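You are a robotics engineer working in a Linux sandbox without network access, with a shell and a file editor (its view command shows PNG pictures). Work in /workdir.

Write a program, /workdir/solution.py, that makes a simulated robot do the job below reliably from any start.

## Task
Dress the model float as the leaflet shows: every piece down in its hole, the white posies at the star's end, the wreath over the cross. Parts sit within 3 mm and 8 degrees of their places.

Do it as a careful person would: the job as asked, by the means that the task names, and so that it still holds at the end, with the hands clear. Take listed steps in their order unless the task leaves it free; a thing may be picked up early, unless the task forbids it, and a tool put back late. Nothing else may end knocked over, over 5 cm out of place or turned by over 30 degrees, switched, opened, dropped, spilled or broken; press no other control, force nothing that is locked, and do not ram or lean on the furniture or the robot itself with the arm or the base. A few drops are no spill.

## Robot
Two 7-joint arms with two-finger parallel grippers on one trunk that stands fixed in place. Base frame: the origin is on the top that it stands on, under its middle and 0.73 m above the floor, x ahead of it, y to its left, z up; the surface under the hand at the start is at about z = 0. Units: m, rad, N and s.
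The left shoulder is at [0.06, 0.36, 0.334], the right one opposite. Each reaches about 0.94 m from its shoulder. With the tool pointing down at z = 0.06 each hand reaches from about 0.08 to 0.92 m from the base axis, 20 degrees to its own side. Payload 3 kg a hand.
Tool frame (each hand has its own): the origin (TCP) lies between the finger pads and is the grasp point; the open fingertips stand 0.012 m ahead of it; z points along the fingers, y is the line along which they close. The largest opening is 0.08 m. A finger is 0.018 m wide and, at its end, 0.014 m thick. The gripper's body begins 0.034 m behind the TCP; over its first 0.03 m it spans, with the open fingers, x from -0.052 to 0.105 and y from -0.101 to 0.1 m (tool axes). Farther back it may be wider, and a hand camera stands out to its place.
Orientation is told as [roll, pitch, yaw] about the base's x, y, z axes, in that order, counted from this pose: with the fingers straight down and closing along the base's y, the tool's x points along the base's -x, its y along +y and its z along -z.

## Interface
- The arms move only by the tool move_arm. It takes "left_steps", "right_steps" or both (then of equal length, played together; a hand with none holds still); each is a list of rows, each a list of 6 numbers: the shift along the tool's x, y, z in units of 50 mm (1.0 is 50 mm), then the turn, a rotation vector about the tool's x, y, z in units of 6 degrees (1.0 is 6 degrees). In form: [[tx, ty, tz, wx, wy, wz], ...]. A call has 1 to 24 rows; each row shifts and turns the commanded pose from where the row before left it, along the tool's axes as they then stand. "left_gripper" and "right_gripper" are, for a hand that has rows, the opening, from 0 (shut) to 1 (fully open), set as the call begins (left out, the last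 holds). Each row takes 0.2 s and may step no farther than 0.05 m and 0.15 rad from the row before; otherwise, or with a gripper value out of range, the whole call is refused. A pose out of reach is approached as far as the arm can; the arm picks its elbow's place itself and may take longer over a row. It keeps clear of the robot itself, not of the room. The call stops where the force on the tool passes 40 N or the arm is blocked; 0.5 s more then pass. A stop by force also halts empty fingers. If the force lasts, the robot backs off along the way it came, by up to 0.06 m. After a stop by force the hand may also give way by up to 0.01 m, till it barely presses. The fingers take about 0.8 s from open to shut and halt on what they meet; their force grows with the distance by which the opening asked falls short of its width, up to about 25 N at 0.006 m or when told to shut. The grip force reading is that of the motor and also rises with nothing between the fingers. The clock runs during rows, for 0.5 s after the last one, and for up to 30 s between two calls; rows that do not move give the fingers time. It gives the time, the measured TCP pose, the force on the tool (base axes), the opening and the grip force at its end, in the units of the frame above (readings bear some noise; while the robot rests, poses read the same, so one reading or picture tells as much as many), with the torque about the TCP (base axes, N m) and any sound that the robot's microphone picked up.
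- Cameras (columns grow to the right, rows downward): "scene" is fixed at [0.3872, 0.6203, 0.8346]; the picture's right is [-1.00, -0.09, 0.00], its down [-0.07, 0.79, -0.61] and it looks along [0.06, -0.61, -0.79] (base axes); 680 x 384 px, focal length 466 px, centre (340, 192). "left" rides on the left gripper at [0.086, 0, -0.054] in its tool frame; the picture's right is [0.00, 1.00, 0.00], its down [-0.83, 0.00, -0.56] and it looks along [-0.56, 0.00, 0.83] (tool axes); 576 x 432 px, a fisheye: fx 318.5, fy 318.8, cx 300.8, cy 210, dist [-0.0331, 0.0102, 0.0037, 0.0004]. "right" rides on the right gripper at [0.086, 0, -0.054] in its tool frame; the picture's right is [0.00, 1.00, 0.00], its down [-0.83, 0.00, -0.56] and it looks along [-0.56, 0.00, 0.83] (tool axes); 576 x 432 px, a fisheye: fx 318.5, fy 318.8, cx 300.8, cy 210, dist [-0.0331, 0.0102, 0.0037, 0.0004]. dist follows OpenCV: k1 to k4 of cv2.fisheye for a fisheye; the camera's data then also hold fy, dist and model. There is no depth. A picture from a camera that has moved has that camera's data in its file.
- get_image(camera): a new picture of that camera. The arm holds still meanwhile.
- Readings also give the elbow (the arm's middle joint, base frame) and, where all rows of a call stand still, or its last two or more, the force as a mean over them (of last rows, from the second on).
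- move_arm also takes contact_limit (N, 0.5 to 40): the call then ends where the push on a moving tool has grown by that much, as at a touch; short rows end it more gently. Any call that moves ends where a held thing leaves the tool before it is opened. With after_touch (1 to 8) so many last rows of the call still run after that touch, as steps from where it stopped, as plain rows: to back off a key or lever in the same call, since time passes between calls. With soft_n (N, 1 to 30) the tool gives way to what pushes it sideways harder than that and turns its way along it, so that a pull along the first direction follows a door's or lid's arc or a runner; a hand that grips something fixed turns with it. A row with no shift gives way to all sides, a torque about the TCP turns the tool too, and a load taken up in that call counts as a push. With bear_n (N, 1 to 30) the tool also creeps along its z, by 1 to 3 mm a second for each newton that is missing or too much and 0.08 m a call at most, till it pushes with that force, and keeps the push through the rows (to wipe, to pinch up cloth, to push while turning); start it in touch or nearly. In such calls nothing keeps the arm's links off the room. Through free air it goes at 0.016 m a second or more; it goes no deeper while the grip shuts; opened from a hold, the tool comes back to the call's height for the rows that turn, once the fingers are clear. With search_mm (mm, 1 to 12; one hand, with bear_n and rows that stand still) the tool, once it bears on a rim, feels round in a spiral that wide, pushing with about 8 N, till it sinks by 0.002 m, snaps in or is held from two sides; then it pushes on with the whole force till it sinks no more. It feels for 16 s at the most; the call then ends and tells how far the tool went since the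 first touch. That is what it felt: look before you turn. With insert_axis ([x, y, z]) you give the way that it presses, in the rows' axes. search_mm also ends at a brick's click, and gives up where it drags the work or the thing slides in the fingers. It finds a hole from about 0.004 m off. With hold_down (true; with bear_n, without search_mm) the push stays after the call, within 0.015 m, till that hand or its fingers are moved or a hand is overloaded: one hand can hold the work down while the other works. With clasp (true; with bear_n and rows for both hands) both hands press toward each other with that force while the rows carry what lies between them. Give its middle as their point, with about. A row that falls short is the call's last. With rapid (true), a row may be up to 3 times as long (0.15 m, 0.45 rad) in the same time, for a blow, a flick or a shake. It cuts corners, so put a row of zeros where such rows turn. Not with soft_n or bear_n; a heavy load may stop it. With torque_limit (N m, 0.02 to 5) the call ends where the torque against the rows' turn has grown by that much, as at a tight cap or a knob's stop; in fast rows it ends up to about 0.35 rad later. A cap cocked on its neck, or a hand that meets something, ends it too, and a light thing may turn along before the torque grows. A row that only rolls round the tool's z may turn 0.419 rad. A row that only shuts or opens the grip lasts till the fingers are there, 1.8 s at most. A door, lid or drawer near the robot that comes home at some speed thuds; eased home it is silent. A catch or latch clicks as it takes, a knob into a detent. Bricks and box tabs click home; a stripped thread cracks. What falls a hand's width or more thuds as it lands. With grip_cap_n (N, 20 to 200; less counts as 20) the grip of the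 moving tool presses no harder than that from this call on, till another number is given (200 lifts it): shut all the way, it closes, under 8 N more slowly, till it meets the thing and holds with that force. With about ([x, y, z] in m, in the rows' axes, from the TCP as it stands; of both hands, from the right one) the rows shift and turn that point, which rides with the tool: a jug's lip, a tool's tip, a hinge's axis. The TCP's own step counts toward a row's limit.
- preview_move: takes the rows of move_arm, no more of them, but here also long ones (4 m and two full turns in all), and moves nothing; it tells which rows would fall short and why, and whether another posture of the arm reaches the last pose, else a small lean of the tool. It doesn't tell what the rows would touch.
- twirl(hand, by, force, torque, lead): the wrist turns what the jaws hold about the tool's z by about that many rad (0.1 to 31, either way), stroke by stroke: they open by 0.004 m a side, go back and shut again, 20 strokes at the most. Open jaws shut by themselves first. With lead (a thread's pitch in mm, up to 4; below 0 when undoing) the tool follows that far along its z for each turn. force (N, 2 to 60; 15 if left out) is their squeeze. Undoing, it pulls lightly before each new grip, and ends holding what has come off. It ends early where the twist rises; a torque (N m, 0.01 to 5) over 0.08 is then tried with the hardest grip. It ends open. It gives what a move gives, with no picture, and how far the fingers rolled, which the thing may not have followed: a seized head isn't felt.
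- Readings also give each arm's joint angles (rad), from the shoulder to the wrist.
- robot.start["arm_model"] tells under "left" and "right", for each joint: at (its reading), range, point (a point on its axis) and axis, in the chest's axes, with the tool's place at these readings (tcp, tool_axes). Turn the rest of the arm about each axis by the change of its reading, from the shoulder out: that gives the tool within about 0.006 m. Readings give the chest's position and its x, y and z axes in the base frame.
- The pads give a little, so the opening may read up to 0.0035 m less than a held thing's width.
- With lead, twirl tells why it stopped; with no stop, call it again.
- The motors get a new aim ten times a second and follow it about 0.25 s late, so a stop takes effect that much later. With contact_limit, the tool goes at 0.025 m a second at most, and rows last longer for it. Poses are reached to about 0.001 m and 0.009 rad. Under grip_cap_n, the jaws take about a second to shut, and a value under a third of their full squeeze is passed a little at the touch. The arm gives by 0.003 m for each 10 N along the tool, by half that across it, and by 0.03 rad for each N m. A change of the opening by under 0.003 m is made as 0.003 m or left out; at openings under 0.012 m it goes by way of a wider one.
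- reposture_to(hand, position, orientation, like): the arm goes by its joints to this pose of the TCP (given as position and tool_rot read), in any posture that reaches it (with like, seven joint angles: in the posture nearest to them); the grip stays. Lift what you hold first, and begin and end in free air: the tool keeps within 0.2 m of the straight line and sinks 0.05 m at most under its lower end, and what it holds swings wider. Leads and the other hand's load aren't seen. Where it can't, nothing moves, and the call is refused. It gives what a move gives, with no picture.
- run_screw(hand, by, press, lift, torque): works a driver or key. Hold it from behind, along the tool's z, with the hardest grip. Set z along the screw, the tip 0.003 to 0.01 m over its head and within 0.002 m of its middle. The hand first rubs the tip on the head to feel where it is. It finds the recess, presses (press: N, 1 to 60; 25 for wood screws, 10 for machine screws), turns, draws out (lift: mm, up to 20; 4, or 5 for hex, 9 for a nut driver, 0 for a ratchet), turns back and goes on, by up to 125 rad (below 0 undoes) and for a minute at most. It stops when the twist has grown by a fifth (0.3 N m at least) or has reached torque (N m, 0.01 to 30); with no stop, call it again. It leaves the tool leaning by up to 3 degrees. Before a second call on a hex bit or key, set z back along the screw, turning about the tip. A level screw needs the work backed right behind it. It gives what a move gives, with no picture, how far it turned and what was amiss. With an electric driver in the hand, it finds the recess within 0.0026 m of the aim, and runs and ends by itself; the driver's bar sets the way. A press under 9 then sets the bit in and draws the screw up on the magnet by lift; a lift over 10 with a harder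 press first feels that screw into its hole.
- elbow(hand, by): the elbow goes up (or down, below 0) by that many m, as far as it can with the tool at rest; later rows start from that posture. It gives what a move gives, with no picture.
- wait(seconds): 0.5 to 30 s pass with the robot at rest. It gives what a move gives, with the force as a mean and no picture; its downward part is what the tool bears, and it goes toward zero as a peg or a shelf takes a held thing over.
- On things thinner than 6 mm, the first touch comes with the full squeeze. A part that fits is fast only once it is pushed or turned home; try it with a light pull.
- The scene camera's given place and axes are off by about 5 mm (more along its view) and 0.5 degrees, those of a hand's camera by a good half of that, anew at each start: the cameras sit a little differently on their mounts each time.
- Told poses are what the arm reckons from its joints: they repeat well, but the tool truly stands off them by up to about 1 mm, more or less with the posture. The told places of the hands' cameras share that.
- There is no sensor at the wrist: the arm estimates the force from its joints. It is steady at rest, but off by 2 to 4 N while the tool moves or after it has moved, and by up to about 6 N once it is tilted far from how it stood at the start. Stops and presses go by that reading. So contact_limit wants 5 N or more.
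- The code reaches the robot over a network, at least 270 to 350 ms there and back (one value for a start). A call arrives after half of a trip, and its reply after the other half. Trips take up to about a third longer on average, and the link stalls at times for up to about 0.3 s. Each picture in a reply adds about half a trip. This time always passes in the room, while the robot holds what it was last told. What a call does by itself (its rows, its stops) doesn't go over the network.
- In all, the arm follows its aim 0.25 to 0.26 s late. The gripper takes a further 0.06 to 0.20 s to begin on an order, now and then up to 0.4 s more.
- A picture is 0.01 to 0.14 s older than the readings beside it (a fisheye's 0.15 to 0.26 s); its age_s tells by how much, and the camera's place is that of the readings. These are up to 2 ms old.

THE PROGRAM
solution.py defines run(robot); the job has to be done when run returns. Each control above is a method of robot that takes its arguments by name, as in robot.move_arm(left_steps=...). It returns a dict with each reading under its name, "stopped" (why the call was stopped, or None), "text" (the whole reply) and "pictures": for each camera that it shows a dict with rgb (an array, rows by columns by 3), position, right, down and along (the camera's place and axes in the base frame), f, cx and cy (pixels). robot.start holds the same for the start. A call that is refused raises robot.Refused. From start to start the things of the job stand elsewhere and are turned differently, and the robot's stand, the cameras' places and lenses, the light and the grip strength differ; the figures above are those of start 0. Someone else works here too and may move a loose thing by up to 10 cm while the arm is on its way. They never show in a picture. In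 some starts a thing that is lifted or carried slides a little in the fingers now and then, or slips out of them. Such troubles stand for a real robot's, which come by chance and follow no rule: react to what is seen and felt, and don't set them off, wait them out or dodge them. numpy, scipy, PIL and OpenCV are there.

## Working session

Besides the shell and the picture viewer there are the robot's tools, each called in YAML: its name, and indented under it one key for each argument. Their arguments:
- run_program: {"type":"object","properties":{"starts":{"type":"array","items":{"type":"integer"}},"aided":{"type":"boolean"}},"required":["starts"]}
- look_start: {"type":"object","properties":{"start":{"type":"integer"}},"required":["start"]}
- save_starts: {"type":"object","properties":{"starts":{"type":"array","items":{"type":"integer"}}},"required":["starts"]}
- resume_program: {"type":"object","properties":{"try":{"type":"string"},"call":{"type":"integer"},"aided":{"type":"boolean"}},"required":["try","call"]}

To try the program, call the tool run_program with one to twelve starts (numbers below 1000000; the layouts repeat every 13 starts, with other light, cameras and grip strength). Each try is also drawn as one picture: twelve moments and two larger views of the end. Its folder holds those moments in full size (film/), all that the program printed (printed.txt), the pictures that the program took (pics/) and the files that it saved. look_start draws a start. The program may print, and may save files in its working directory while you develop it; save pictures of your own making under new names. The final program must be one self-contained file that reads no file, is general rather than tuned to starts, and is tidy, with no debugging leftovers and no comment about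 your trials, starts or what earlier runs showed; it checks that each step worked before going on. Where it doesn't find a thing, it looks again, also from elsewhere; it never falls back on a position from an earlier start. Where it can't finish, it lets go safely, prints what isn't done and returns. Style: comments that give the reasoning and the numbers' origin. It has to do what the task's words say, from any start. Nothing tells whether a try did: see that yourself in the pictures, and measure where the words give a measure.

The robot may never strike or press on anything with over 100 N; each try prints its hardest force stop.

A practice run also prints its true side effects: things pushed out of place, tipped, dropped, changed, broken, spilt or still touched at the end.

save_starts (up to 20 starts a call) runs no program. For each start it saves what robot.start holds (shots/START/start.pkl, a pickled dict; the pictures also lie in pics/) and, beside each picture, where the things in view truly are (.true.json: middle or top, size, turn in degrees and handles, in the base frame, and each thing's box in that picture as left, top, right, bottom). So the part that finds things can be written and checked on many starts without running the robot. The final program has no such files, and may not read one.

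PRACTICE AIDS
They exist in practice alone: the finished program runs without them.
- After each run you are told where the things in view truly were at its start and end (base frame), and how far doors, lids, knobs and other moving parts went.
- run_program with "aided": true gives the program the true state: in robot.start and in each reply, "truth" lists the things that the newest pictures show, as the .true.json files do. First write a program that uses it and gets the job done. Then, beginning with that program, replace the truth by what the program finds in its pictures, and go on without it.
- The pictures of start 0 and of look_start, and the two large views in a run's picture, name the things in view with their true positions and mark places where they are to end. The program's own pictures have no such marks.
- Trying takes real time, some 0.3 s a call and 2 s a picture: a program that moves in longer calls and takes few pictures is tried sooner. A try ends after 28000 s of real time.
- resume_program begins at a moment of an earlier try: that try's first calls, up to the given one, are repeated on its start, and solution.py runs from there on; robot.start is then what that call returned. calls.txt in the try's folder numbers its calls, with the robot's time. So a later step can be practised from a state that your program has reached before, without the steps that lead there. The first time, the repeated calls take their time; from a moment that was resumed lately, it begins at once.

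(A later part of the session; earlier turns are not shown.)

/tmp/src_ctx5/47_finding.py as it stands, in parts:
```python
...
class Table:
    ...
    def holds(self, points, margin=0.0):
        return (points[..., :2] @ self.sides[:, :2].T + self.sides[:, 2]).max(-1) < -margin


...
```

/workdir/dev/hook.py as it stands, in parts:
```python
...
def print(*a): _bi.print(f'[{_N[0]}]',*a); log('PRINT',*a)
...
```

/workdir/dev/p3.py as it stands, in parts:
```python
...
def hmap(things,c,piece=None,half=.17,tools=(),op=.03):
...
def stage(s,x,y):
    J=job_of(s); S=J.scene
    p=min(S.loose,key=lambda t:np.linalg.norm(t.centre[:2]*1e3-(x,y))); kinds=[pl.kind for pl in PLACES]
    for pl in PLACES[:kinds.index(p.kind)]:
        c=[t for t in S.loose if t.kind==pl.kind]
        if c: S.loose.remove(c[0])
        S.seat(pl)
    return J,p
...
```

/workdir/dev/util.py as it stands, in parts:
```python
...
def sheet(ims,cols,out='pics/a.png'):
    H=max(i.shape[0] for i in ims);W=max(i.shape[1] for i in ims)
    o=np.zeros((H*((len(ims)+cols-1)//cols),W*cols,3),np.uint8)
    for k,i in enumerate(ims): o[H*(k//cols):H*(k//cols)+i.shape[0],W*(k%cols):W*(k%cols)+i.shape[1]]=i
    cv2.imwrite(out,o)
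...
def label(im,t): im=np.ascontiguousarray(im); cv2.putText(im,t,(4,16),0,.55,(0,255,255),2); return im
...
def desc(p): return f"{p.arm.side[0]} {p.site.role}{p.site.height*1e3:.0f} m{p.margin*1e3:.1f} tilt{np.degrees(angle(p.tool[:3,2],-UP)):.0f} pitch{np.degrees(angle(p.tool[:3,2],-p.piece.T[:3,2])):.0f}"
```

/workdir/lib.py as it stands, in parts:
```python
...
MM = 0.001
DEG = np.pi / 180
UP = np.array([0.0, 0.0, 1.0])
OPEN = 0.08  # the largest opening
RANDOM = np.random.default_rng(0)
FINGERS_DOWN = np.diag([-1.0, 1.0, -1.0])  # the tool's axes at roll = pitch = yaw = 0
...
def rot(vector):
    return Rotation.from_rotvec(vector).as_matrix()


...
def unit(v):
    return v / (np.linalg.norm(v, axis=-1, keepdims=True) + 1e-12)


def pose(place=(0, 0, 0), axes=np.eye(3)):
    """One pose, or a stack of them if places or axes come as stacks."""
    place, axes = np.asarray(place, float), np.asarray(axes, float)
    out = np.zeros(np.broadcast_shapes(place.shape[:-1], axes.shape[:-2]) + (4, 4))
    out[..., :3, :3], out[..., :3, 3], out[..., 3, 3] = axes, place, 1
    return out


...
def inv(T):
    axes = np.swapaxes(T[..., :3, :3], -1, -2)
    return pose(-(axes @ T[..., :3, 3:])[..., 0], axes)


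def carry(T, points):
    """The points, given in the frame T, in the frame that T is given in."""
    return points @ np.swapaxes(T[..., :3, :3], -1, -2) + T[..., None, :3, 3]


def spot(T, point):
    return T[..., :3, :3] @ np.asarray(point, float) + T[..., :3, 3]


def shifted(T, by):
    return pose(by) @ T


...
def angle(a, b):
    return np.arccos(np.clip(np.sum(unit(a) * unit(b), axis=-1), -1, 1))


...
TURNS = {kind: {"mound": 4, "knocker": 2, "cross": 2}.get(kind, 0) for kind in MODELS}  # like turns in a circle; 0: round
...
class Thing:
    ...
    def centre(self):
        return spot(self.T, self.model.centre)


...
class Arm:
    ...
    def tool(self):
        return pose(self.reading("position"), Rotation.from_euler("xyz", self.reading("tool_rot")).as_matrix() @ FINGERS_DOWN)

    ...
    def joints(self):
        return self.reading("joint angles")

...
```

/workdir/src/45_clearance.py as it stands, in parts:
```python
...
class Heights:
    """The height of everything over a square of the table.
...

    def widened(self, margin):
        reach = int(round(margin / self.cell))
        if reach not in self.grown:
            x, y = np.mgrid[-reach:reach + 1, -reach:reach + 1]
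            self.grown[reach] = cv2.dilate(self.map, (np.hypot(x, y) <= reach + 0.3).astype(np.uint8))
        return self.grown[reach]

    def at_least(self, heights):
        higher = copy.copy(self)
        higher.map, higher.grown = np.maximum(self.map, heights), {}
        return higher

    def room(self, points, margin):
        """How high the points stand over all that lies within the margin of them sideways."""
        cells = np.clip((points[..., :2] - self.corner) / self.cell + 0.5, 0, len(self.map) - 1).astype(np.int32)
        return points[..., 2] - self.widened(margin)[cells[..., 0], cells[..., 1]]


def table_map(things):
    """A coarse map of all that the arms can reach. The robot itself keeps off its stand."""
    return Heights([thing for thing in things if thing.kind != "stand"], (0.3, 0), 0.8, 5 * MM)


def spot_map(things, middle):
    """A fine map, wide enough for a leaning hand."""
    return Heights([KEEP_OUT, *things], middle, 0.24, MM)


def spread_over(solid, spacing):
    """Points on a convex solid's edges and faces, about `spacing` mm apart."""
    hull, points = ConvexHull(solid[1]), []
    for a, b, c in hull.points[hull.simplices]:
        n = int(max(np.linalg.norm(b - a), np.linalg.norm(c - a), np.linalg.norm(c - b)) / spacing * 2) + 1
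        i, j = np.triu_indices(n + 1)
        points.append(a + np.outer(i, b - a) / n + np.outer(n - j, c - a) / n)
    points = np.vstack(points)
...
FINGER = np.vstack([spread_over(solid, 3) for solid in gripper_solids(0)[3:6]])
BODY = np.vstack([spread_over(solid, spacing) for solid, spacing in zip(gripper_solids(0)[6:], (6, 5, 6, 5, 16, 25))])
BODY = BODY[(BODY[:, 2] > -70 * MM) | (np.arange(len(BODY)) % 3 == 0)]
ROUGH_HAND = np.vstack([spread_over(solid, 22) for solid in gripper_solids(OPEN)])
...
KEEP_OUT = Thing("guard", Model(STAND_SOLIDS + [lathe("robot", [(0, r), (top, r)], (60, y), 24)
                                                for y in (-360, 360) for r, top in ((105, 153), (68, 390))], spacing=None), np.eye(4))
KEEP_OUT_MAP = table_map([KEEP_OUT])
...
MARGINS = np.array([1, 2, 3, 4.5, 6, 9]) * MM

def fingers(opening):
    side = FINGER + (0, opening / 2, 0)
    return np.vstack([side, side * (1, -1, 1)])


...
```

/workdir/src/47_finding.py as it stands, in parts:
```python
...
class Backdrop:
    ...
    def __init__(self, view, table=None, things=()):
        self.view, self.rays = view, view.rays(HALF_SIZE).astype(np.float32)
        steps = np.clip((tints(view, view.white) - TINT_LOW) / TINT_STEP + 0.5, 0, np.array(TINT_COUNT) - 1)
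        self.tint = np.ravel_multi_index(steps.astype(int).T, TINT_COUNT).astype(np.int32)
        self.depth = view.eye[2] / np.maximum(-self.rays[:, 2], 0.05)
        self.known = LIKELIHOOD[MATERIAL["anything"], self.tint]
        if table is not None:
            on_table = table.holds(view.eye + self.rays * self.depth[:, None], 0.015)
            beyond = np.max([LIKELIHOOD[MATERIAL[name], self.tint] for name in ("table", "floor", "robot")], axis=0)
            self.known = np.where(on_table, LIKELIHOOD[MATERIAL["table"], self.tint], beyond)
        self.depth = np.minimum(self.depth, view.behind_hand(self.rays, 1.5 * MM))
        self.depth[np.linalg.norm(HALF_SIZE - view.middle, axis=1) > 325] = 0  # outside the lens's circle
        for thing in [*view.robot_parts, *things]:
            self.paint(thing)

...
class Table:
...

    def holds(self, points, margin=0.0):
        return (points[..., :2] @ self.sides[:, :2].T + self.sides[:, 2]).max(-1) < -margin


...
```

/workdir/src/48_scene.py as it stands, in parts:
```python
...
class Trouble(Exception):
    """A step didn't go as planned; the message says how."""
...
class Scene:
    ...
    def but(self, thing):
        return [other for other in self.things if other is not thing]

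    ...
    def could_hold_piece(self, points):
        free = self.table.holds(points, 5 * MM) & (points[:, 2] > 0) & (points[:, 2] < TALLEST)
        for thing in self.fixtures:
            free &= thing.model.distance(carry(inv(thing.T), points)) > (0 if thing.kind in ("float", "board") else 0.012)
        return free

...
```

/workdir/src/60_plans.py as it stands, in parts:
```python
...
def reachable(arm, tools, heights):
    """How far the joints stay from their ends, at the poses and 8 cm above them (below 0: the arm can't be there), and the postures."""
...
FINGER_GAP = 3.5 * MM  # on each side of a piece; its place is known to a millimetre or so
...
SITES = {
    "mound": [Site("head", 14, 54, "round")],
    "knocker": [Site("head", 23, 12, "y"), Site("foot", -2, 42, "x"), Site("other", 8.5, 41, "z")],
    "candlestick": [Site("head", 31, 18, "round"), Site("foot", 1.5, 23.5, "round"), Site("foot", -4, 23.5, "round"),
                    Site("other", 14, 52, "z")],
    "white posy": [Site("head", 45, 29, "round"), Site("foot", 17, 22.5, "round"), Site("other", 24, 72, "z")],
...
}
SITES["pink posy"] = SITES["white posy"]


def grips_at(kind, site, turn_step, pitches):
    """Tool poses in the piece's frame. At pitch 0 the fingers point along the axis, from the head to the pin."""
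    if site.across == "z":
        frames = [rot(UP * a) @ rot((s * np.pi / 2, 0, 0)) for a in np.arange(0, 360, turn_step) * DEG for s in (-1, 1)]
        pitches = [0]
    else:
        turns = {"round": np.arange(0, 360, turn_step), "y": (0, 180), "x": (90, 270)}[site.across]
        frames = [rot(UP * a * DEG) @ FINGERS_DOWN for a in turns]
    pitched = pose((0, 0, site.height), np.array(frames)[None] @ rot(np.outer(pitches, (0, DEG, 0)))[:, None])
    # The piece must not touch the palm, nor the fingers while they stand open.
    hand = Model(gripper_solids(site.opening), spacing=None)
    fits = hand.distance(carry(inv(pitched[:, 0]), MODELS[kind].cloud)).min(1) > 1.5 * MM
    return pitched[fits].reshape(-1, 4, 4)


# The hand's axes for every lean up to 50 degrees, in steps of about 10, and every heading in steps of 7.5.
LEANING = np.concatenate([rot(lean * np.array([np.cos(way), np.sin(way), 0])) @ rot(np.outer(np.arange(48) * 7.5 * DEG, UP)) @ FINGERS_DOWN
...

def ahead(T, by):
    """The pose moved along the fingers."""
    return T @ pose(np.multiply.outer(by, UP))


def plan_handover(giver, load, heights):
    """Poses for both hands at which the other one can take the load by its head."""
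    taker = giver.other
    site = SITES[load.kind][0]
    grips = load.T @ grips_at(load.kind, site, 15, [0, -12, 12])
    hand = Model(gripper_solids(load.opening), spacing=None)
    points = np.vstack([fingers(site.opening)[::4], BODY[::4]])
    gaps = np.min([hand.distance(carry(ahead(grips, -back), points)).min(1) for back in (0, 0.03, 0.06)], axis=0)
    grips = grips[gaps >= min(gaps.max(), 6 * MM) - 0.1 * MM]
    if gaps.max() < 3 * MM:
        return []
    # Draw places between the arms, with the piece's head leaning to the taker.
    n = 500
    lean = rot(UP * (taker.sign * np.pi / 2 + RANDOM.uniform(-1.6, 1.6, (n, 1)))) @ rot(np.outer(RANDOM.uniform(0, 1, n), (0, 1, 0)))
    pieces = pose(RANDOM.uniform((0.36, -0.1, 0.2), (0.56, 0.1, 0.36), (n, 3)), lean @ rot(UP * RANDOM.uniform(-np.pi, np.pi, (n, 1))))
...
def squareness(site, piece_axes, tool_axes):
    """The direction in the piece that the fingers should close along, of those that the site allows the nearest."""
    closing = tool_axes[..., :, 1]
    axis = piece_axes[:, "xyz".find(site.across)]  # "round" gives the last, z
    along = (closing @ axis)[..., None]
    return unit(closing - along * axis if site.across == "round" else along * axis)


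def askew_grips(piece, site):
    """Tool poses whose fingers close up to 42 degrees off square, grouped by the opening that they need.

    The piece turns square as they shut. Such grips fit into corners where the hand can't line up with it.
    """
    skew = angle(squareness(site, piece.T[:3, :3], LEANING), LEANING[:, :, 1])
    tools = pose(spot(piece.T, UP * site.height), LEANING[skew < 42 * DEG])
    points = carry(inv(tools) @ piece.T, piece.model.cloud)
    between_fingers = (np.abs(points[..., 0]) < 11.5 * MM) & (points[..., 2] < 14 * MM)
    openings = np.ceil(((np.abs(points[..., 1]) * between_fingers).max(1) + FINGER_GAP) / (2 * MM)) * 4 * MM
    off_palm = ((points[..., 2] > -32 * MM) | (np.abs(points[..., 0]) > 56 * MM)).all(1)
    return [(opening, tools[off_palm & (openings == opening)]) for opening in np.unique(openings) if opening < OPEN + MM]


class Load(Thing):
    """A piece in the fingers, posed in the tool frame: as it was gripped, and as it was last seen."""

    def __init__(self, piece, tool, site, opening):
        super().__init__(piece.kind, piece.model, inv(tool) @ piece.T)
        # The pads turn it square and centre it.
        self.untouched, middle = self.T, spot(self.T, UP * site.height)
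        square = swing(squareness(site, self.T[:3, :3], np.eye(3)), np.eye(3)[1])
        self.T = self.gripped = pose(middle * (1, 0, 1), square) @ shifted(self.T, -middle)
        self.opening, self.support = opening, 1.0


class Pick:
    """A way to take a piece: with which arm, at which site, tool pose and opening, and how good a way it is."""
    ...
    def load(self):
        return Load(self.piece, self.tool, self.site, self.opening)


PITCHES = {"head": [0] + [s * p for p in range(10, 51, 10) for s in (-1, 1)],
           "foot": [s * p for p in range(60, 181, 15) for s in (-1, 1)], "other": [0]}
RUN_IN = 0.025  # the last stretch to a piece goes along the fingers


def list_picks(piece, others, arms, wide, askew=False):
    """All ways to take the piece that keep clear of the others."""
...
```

```bash
cd /workdir && export OMP_NUM_THREADS=1 OPENBLAS_NUM_THREADS=1 && python - <<'E'
from dev.sub import *
f='src/45_clearance.py'
cut(f,'    def widened(self','def table_map','''    def widened(self, margin):
        """The map with everything grown sideways by the margin, or shrunk if that is below 0."""
        reach = int(round(margin / self.cell))
        if reach not in self.grown:
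            x, y = np.mgrid[-abs(reach):abs(reach) + 1, -abs(reach):abs(reach) + 1]
            disc = (np.hypot(x, y) <= abs(reach) + 0.3).astype(np.uint8)
            self.grown[reach] = (cv2.dilate if reach > 0 else cv2.erode)(self.map, disc)
        return self.grown[reach]

    def at_least(self, heights):
        higher = copy.copy(self)
        higher.map, higher.grown = np.maximum(self.map, heights), {}
        return higher

    def along(self, way):
        """The map of the highest thing that is passed on this way from each place."""
        x, y = np.round(way[:2] / self.cell).astype(int).tolist()
        reach = max(abs(x), abs(y))
        line = cv2.line(np.zeros((2 * reach + 1,) * 2, np.uint8), (reach, reach), (reach + y, reach + x), 1)
        return self.at_least(cv2.dilate(self.map, line))

    def cells(self, points):
        cells = np.clip((points[..., :2] - self.corner) / self.cell + 0.5, 0, len(self.map) - 1).astype(np.int32)
        return cells[..., 0], cells[..., 1]

    def room(self, points, margin):
        """How high the points stand over all that lies within the margin of them sideways."""
        return points[..., 2] - self.widened(margin)[self.cells(points)]

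    def apart(self, points, height):
        """How far the points lie, sideways, from all that reaches this height."""
        return cv2.distanceTransform((self.map < height).astype(np.uint8), cv2.DIST_L2, 5)[self.cells(points)] * self.cell


''')
cut(f,'def fingers(opening)',None,'''def fingers(opening, every=1):
    """Points on both fingers, for one opening or for each of several."""
    side = FINGER[::every] + np.multiply.outer(opening, (0, 0.5, 0))[..., None, :]
    return np.concatenate([side, side * (1, -1, 1)], -2)


def clearance(heights, tools, openings):
    """For each tool pose, the widest of MARGINS that the hand keeps from everything, or 0.

    Fingertips may come within a millimetre of what is under them: heights are the best known sizes.
    """
    kept, openings = np.zeros(len(tools)), np.broadcast_to(openings, len(tools))
    alive = np.flatnonzero(heights.room(carry(tools, BODY[::9]), MARGINS[0]).min(1) > 0)
    for part in np.array_split(alive, 1 + len(alive) // 100):
        body, tips = (carry(tools[part], points).astype(np.float32) for points in (BODY, fingers(openings[part])))
        for margin in MARGINS:
            clear = heights.room(body, margin).min(1) > min(margin, 6 * MM)
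            clear &= heights.room(tips, margin).min(1) > MM
            part, body, tips = part[clear], body[clear], tips[clear]
            kept[part] = margin
    return kept


def leaning(numbers):
    """The hand's axes from the first three numbers of each row: its lean about x and y, and its heading."""
    return rot(numbers[:, :3] * (1, 1, 0)) @ rot(numbers[:, :3] * UP) @ FINGERS_DOWN


def best_of(merit_of, low, high, count=40):
    """Rows of numbers within the bounds, and their merits: the best of many random ones, each bettered in ever smaller steps."""
    low, high = np.array(low), np.array(high)
    rows = RANDOM.uniform(low, high, (2400, len(low)))
    rows = rows[np.argsort(-np.concatenate([merit_of(part) for part in np.array_split(rows, 6)]))[:count]]
    for spread in 0.09 * 0.78 ** np.arange(10):
        change = RANDOM.normal(size=(10, *rows.shape)) * spread * np.minimum(high - low, 2)
        change[0] = 0
        tries = np.clip(rows + change, low, high)
        merits = merit_of(tries.reshape(-1, len(low))).reshape(10, -1)
        rows = tries[merits.argmax(0), np.arange(count)]
    return rows, merits.max(0)
''')
f='src/60_plans.py'
cut(f,'# The hand\'s axes for every lean','def ahead(T, by)')
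cut(f,'def askew_grips','class Load(Thing)','''def askew_grips(piece, site, heights):
    """Tool poses and openings that fit into corners where the hand can't line up with the piece.

    The fingers close up to 42 degrees off square, and the piece turns square as they shut. Each row of
    numbers is the hand's lean and heading, the grip's shift along the piece, and how much less deep it is.
    """
    cloud = carry(piece.T, piece.model.cloud)

    def grips(rows):
        tools = ahead(pose(carry(piece.T, np.outer(site.height + rows[:, 3], UP)), leaning(rows)), -rows[:, 4])
        x, y, z = np.abs(carry(inv(tools), cloud) + (0, 0, 0.1)).T
        passed = (x < 11.5 * MM) & (z < 0.114)
        openings = 2 * ((y * passed).max(0) + FINGER_GAP)
        skew = angle(squareness(site, piece.T[:3, :3], tools[:, :3, :3]), tools[:, :3, 1])
        return tools, openings, skew, (skew < 42 * DEG) & (openings < OPEN) & ~((z < 0.068) & (x < 56 * MM)).any(0)

    def merit_of(rows):
        tools, openings, skew, fits = grips(rows)
        merit = -3 * skew - np.hypot(rows[:, 0], rows[:, 1]) - 60 * np.abs(rows[:, 3]) - 80 * rows[:, 4]
        body, tips = carry(tools[fits], BODY[::3]), carry(tools[fits], fingers(openings[fits], 4))
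        body = np.concatenate([body, body[:, ::2] - RUN_IN * tools[fits, None, :3, 2]], 1)
        for margin, weight in ((3 * MM, 3), (4.5 * MM, 1)):
            short = np.hstack([margin + MM - heights.room(body, margin), 1.8 * MM - heights.room(tips, margin)])
            merit[fits] -= weight * np.sqrt(np.clip(short / (5 * MM), 0, 1).sum(1))
        return np.where(fits, merit, -np.inf)

    slide = 0 if site.across == "z" else 5 * MM
    tools, openings, _, fits = grips(best_of(merit_of, (-0.8, -0.8, -4, -slide, 0), (0.8, 0.8, 4, slide, 7 * MM))[0])
    return tools[fits], openings[fits]


def square_grips(piece, site, heights):
    """Tool poses and openings for all the grips that line up with the piece."""
    tools = piece.T @ grips_at(piece.kind, site, 7.5, PITCHES[site.role])
    tools = tools[tools[:, 2, 2] < -0.5]
    # A low piece is taken a little above its axis, so that the fingertips stay off what it lies on.
    short = 1.6 * MM - heights.room(carry(tools, fingers(site.opening, 3)), 0).min(1, initial=1)
    tools = ahead(tools, np.maximum(short, 0) / tools[:, 2, 2])[short < 6 * MM]
    return tools, np.full(len(tools), site.opening)


''')
cut(f,'PITCHES = {',None,'''def list_picks(piece, others, arms, grips=square_grips):
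    """All ways to take the piece that keep clear of the others."""
    without, within = spot_map(others, piece.centre), Heights([piece], piece.centre, 0.1, MM)
    wide, picks = table_map(others), []
    for rank, site in enumerate(SITES[piece.kind]):
        tools, openings = grips(piece, site, without)
        before = ahead(tools, -RUN_IN)
        margin = np.minimum(clearance(without, tools, openings), clearance(without, before, openings))
        good = (margin >= 2 * MM) & (tools[:, 2, 2] < -np.cos(51 * DEG))
        good &= within.room(carry(before, fingers(openings, 3)), MM).min(1, initial=1) > 0
        # An upright hand is the easiest to place with, and its camera should look down rather than along.
        skew = angle(squareness(site, piece.T[:3, :3], tools[:, :3, :3]), tools[:, :3, 1])
        merit = (300 * np.minimum(margin, 4.5 * MM) + 50 * margin - 2.5 * angle(tools[:, :3, 2], -UP) + 0.5 * tools[:, 2, 0]
                 - 6 * skew - 0.3 * rank - {"head": 0, "foot": 2, "other": 4}[site.role])
        best = np.argsort(np.where(good, -merit, np.inf))[:min(good.sum(), 200)]
        for arm in arms if len(best) else []:
            spare, q = reachable(arm, tools[best], wide)
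            ease = 2 * np.minimum(spare, 0.4) - 0.1 * np.abs(q[:, 6] - arm.joints[6]) + arm.sign * piece.centre[1]
            picks += [Pick(piece, arm, site, tools[k], openings[k], margin[k], merit[k] + ease[i])
                      for i, k in enumerate(best) if spare[i] > 0.12]
    return picks


# ---------------------------------------------------------------- making room

def roominess(heights, table, points, level):
    """How much space these places leave for the fingers (6 cm is enough) and the palm (13 cm), and to the table's edge."""
    heights = heights.at_least(KEEP_OUT_MAP.map)
    return (2 * np.minimum(heights.apart(points, level + 0.008), 0.06) + np.minimum(heights.apart(points, level + 0.045), 0.13)
            + 2 * np.minimum(table.inside_by(points), 0.13))


def plan_rest(arm, load, things, table):
    """A tool pose that lays the load on an open part of the table, as flat as the hand can lean for."""
    rows = RANDOM.uniform((-0.8, -0.8, -np.pi), (0.8, 0.8, np.pi), (3000, 3))
    tools, lean = pose((0, 0, 0), leaning(rows)), np.hypot(rows[:, 0], rows[:, 1])
    lowest = np.minimum(carry(tools @ load.T, load.model.corners)[..., 2].min(1) - 0.5 * MM,
                        carry(tools, np.vstack([fingers(load.opening, 9), BODY[::9]]))[..., 2].min(1) - 3 * MM)
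    centres = spot(tools @ load.T, load.model.centre)
    tools = shifted(tools, -np.c_[centres[:, :2], lowest])
    tools = tools[np.argsort(centres[:, 2] - lowest + 0.004 * lean + (lean > 50 * DEG))[:100]]
    wide, spots = table_map(things), np.mgrid[0.05:0.9:0.02, -0.7:0.7:0.02, 0:1].reshape(3, -1).T
    merit = (roominess(wide, table, spots, 0) - 0.05 * np.linalg.norm(spots - arm.tool[:3, 3], axis=1)
             - 0.5 * np.maximum(np.abs(np.linalg.norm((spots - arm.points[0])[:, :2], axis=1) - 0.5) - 0.17, 0))
    for _ in range(8):
        place = spots[merit.argmax()]
        there = shifted(tools, place)
        near = spot_map(things, place)
        spare = reachable(arm, there, wide)[0] * (near.room(carry(there @ load.T, load.model.cloud), 0.01).min(1) > 0)
        good = np.flatnonzero((spare > 0.2) & (clearance(near, there, load.opening) >= 2 * MM))
        if len(good):
            return there[good[0]]
        merit[np.linalg.norm(spots - place, axis=1) < 0.06] = -np.inf
    raise Trouble(f"there is no room to lay the {load.kind} down")


class Push:
    """A way to shove a piece with a fingertip: the hand comes down at the tool pose and moves by the stroke."""

    def __init__(self, piece, arm, tool, opening, stroke, merit):
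        self.piece, self.arm, self.tool, self.opening, self.stroke, self.merit = piece, arm, tool, opening, stroke, merit


def list_strokes(piece, others, near, table):
    """Level shifts that are open to the piece, each with the room that it wins; the best first."""
    axis, cloud = piece.T[:3, 2], carry(piece.T, piece.model.cloud)
    turns = np.arange(48) * 7.5 * DEG + np.arctan2(axis[1], axis[0])
    strokes = np.stack([np.cos(turns), np.sin(turns), 0 * turns], 1)[:, None] * np.arange(1, 10)[:, None] * 0.01
    # Shrunk by 3 mm, a wall doesn't bar the way of a piece that slides along it.
    free = np.cumprod(near.room(cloud + strokes[:, :, None], -3 * MM).min(2) > -3 * MM, axis=1) > 0
    points = carry(piece.T, np.outer([site.height for site in SITES[piece.kind][:2]], UP))
    wide, level = table_map(others), cloud[:, 2].min()
    won = (roominess(wide, table, points + strokes[:, :, None], level) - roominess(wide, table, points, level)).mean(2)
    if not TURNS[piece.kind] and abs(axis[2]) < 0.5:  # pushed from the side, a round piece rolls on and on
        won *= np.where(np.abs(np.sin(turns - turns[0])) < 0.3, 1, 0.3)[:, None]
    won = np.where(free, won - 0.1 * np.linalg.norm(strokes, axis=2), 0)
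    return [(strokes[k, won[k].argmax()], won[k].max()) for k in np.argsort(-won.max(1)) if won[k].max() > 0.005]


def list_pushes(piece, others, arms, table):
    """Ways to shove the piece to where there is more room.

    The hand comes down as far as it can. Each row of numbers is its lean and heading, its
    opening, and where one fingertip stands: along the stroke and across it, from the piece's middle.
    """
    without, within = spot_map(others, piece.centre), Heights([piece], piece.centre, 0.24, MM)
    wide, pushes = table_map(others), []
    for stroke, won in list_strokes(piece, others, without, table)[:10]:
        way, side = unit(stroke), np.cross(UP, unit(stroke))
        passed, soon = without.along(stroke).at_least(within.map), within.along(way * 9 * MM)

        def hands(rows, every):
            openings = np.where(rows[:, 3] > 0.012, rows[:, 3], 0)
            tools = pose(piece.centre + rows[:, 4:] @ [way, side], leaning(rows))
            tools = shifted(tools, -tools[:, :3, 1] * (openings[:, None] / 2 + 7 * MM) - tools[:, :3, 2] * 12 * MM)
            tips = carry(tools, fingers(openings, every))
            lift = np.outer(-np.minimum(passed.room(carry(tools, BODY[::every]), 3 * MM).min(1) - 3 * MM,
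                                        passed.room(tips, 3 * MM).min(1) - 1.5 * MM), UP)
            tips += lift[:, None]
            bite = -soon.room(tips, 0)
            touch = bite > 0
            off_line = np.abs((((tips - piece.centre) @ side) * touch).sum(1)) / np.maximum(touch.sum(1), 1)
            merit = np.minimum(bite.max(1), 10 * MM) - 0.5 * off_line - 0.003 * np.hypot(rows[:, 0], rows[:, 1])
            return shifted(tools, lift), openings, merit - 0.2 * np.maximum(np.abs(rows[:, 5]) - 0.01, 0)

        rows = best_of(lambda rows: hands(rows, 3)[2], (-0.7, -0.7, -4, -0.02, -piece.model.radius - 0.02, -0.02),
                       (0.7, 0.7, 4, 0.06, piece.model.radius, 0.02))[0]
        tools, openings, merit = hands(rows, 1)
        good = np.flatnonzero(merit > 2 * MM)
        for arm in arms if len(good) else []:
            spare = np.minimum(reachable(arm, tools[good], wide)[0], reachable(arm, shifted(tools[good], stroke), wide)[0])
            pushes += [Push(piece, arm, tools[k], openings[k], stroke, 300 * merit[k] + 20 * won) for k in good[spare > 0.12]]
        if len(pushes) > 40:
            break
    return pushes
''')
sub(f,'''def grips_at(kind''','''PITCHES = {"head": [0] + [s * p for p in range(10, 51, 10) for s in (-1, 1)],
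           "foot": [s * p for p in range(60, 181, 15) for s in (-1, 1)], "other": [0]}
RUN_IN = 0.025  # the last stretch to a piece goes along the fingers


def grips_at(kind''')
sub(f,'SITES["pink posy"] = SITES["white posy"]\n\n\nPITCHES','SITES["pink posy"] = SITES["white posy"]\nPITCHES')
sub(f,'fingers(site.opening)[::4]','fingers(site.opening, 4)')
sub('src/47_finding.py','''    def holds(self, points, margin=0.0):
        return (points[..., :2] @ self.sides[:, :2].T + self.sides[:, 2]).max(-1) < -margin''','''    def inside_by(self, points):
        return -(points[..., :2] @ self.sides[:, :2].T + self.sides[:, 2]).max(-1)''')
sub('src/47_finding.py','table.holds(view.eye + self.rays * self.depth[:, None], 0.015)','table.inside_by(view.eye + self.rays * self.depth[:, None]) > 0.015')
sub('src/48_scene.py','self.table.holds(points, 5 * MM) &','(self.table.inside_by(points) > 5 * MM) &')
E
./build.sh; cat > dev/p7.py <<'E'
from dev.p6 import *
def sk(k): return desc(k)+' sk%.0f op%.0f'%(angle(squareness(k.site,k.piece.T[:3,:3],k.tool[:3,:3]),k.tool[:3,1])/DEG,k.opening*1e3)
def best(J,p,others):
    for g in (square_grips,askew_grips):
        P=list_picks(p,others,J.arms,g)
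        if P: return g.__name__[0]+' '+sk(max(P,key=lambda k:k.merit))+' n%d'%len(P)
if __name__=='__main__':
  ims=[]
  for c in HARD[int(sys.argv[1])::2]:
    J,p=stage(*c); S=J.scene; t0=time.process_time()
    r=best(J,p,S.but(p)); print(c,p.kind,'now',r,'%.1fs'%(time.process_time()-t0))
    if not r: print('   no loose:',best(J,p,S.fixtures+list(S.seated.values())))
    t0=time.process_time(); P=list_pushes(p,S.but(p),J.arms,S.table); k=max(P,key=lambda k:k.merit,default=None)
    print('   push',len(P),k and (k.arm.side,(k.stroke*1e3).round(),'op%.0f z%.0f tilt%.0f merit %.1f'%(k.opening*1e3,k.tool[2,3]*1e3,angle(k.tool[:3,2],-UP)/DEG,k.merit)),'%.1fs'%(time.process_time()-t0),flush=True)
    im=hmap([KEEP_OUT]+S.things,p.centre,p,half=.17,tools=[k.tool] if k else [],op=k.opening if k else 0)
    if k: cv2.arrowedLine(im,(170,170),(170-int(k.stroke[1]*1e3),170-int(k.stroke[0]*1e3)),(0,0,0),1)
    ims.append(label(cv2.resize(im,None,fx=1.15,fy=1.15),f'{c[0]} {p.kind}'))
  pickle.dump(ims,open(f'/tmp/ims{sys.argv[1]}.pkl','wb'))
E
(python -m dev.p7 0 > /tmp/a.txt 2>&1 & python -m dev.p7 1 > /tmp/b.txt 2>&1; wait); cat /tmp/a.txt /tmp/b.txt; python -c "
from dev.util import *
sheet(load('/tmp/ims0.pkl')+load('/tmp/ims1.pkl'),4); print(len(BODY),len(FINGER),len(ROUGH_HAND))"
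```

```text
(2, 151, 276) candlestick now None 4.0s
   no loose: a r foot-4 m4.5 tilt18 pitch111 sk0 op30 n12
   push 0 None 2.9s
(22, 131, 263) candlestick now None 3.6s
   no loose: a r foot-4 m4.5 tilt21 pitch114 sk0 op30 n5
   push 0 None 3.2s
(10, 127, 221) lantern now None 3.6s
   no loose: None
   push 3 ('right', array([-70., -56.,   0.]), 'op0 z35 tilt31 merit 2.5') 4.8s
(4, 453, -159) lantern now a r head50 m4.5 tilt8 pitch34 sk1 op36 n49 2.7s
   push 41 ('right', array([19.,  7.,  0.]), 'op50 z70 tilt1 merit 3.2') 3.5s
(8, 555, -54) knocker now None 2.3s
   no loose: None
   push 5 ('right', array([-48., -51.,   0.]), 'op54 z33 tilt28 merit 1.7') 4.5s
(7, 186, 272) candlestick now a r head31 m4.5 tilt14 pitch14 sk0 op26 n36 3.6s
   push 51 ('right', array([31., 51.,  0.]), 'op24 z49 tilt4 merit 3.5') 5.3s
(2, 113, 218) lantern now None 3.7s
   no loose: None
   push 0 None 0.8s
(22, 120, 205) lantern now None 3.1s
   no loose: None
   push 0 None 0.9s
(12, 121, 203) lantern now None 3.6s
   no loose: None
   push 7 ('right', array([-71., -55.,   0.]), 'op12 z39 tilt24 merit 2.8') 6.4s
(5, 547, -67) knocker now None 2.1s
   no loose: None
   push 1 ('right', array([-61., -66.,   0.]), 'op22 z26 tilt23 merit 1.6') 5.4s
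(6, 299, 72) white posy now a r head45 m3.0 tilt19 pitch65 sk7 op36 n3 3.2s
   push 0 None 0.7s
(11, 145, 264) candlestick now None 4.0s
   no loose: a r foot-4 m3.0 tilt17 pitch111 sk0 op30 n9
   push 0 None 5.5s
1512 580 369
```

View /workdir/pics/a.png

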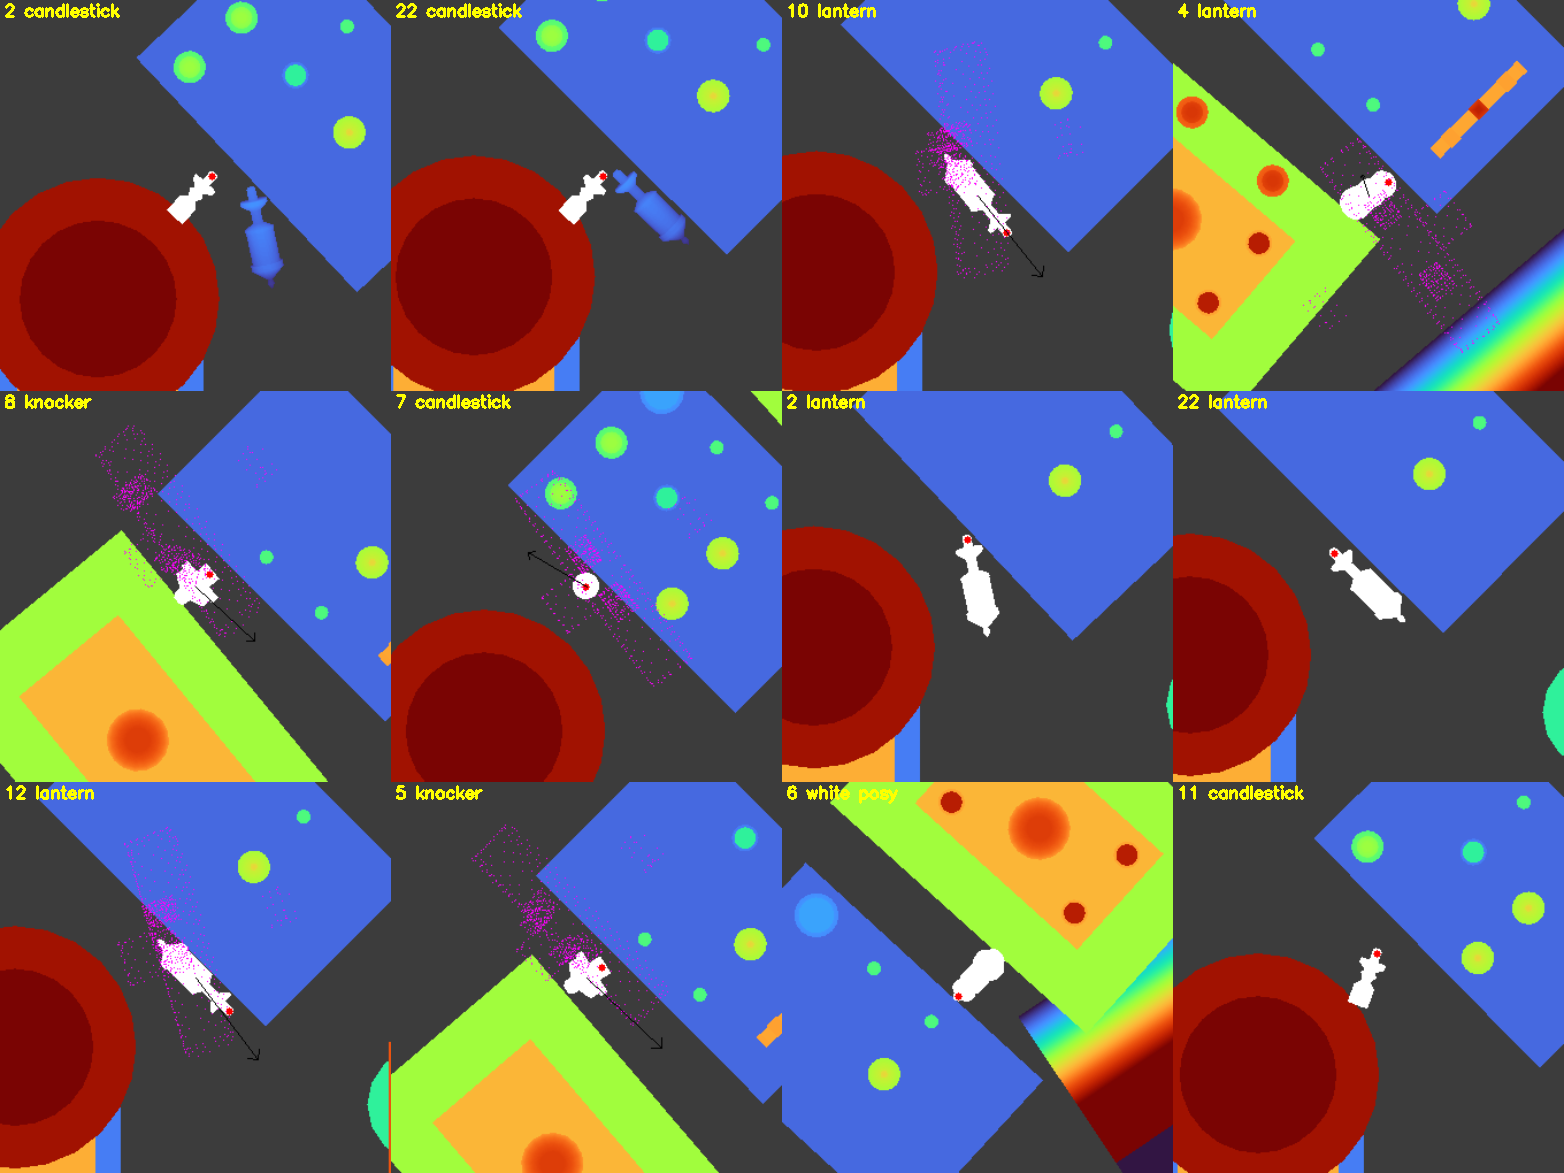

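```bash
cd /workdir && export OMP_NUM_THREADS=1 OPENBLAS_NUM_THREADS=1 && cat > /tmp/t.py <<'E'
from dev.p7 import *
for c in [(2,113,218),(22,120,205),(10,127,221),(5,547,-67),(8,555,-54)]:
    J,p=stage(*c); S=J.scene; o=S.but(p); near=spot_map(o,p.centre); cl=carry(p.T,p.model.cloud)
    print(c,p.T[:3,2],'room',[round(near.room(cl,m*MM).min()*1e3,1) for m in(0,-1,-3,-4)],'inside',S.table.inside_by(p.centre))
    print([((s*1e3).round()[:2].tolist(),round(w*1e3)) for s,w in list_strokes(p,o,near,S.table)[:14]])
print(S.table.sides[:,:3].round(2))
E
PYTHONPATH=. python /tmp/t.py
```

```text
Traceback (most recent call last):
  File "/tmp/t.py", line 1, in <module>
    from dev.p7 import *
  File "/workdir/dev/p7.py", line 1, in <module>
    from dev.p6 import *
  File "/workdir/dev/p6.py", line 1, in <module>
    from dev.p3 import *
  File "/workdir/dev/p3.py", line 1, in <module>
    from dev.f3 import *
  File "/workdir/dev/f3.py", line 2, in <module>
    from dev.util import *
  File "/workdir/dev/util.py", line 1, in <module>
    from lib import *
  File "/workdir/lib.py", line 14, in <module>
    import cv2
ModuleNotFoundError: No module named 'cv2'
```

```bash
cd /workdir && export OMP_NUM_THREADS=1 OPENBLAS_NUM_THREADS=1 && mv /tmp/t.py dev/t.py && python -m dev.t
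```

```text
(2, 113, 218) [-0.96 -0.21 -0.16] room [np.float64(-5.4), np.float64(-5.4), np.float64(-5.4), np.float64(-5.4)] inside 0.22290010700150029
[]
(22, 120, 205) [-0.69 -0.71 -0.15] room [np.float64(-5.7), np.float64(-5.7), np.float64(-5.7), np.float64(-5.7)] inside 0.23663682379510348
[]
(10, 127, 221) [ 0.78  0.63 -0.03] room [np.float64(-2.1), np.float64(-2.1), np.float64(-2.1), np.float64(-2.1)] inside 0.22398725156686372
[([-82.0, -36.0], 77), ([-77.0, -47.0], 65), ([-70.0, -56.0], 51), ([-62.0, -65.0], 38), ([-86.0, -25.0], 13), ([-89.0, -14.0], 8), ([-24.0, -32.0], 8)]
(5, 547, -67) [-0.53  0.84 -0.13] room [np.float64(-0.0), np.float64(-0.0), np.float64(-0.0), np.float64(-0.0)] inside 0.19041100920197213
[([-19.0, -35.0], 10), ([-61.0, -66.0], 10), ([19.0, 6.0], 9), ([20.0, 3.0], 9), ([-41.0, -57.0], 9), ([9.0, -5.0], 8), ([8.0, -6.0], 8), ([9.0, -3.0], 8), ([-1.0, -10.0], 8), ([3.0, -10.0], 8), ([4.0, -9.0], 8), ([-7.0, -19.0], 7), ([10.0, -2.0], 6), ([10.0, 0.0], 6)]
(8, 555, -54) [-0.63  0.76 -0.13] room [np.float64(-80.0), np.float64(-77.0), np.float64(-0.0), np.float64(-0.0)] inside 0.17610719239301093
[([-46.0, -65.0], 14), ([8.0, -6.0], 10), ([1.0, -20.0], 10), ([-2.0, -20.0], 10), ([-48.0, -51.0], 9), ([-14.0, -27.0], 9), ([7.0, -7.0], 8), ([-10.0, -28.0], 7)]
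[[-1.    0.   -0.3 ]
 [-0.71  0.71 -0.3 ]
 [-0.8   0.6  -0.31]
 [ 1.   -0.   -0.99]
 [ 0.    1.   -0.57]
 [ 0.71  0.71 -0.53]
 [-0.77 -0.64 -0.28]
 [-0.7  -0.71 -0.27]
 [-0.62 -0.78 -0.34]
 [ 0.89 -0.45 -1.01]
 [ 0.71 -0.71 -0.9 ]
 [-0.32 -0.95 -0.57]
 [-0.45 -0.89 -0.48]
 [-0.   -1.   -0.73]
 [ 0.27 -0.96 -0.82]
 [ 0.6  -0.8  -0.89]
 [ 0.45 -0.89 -0.87]]
```

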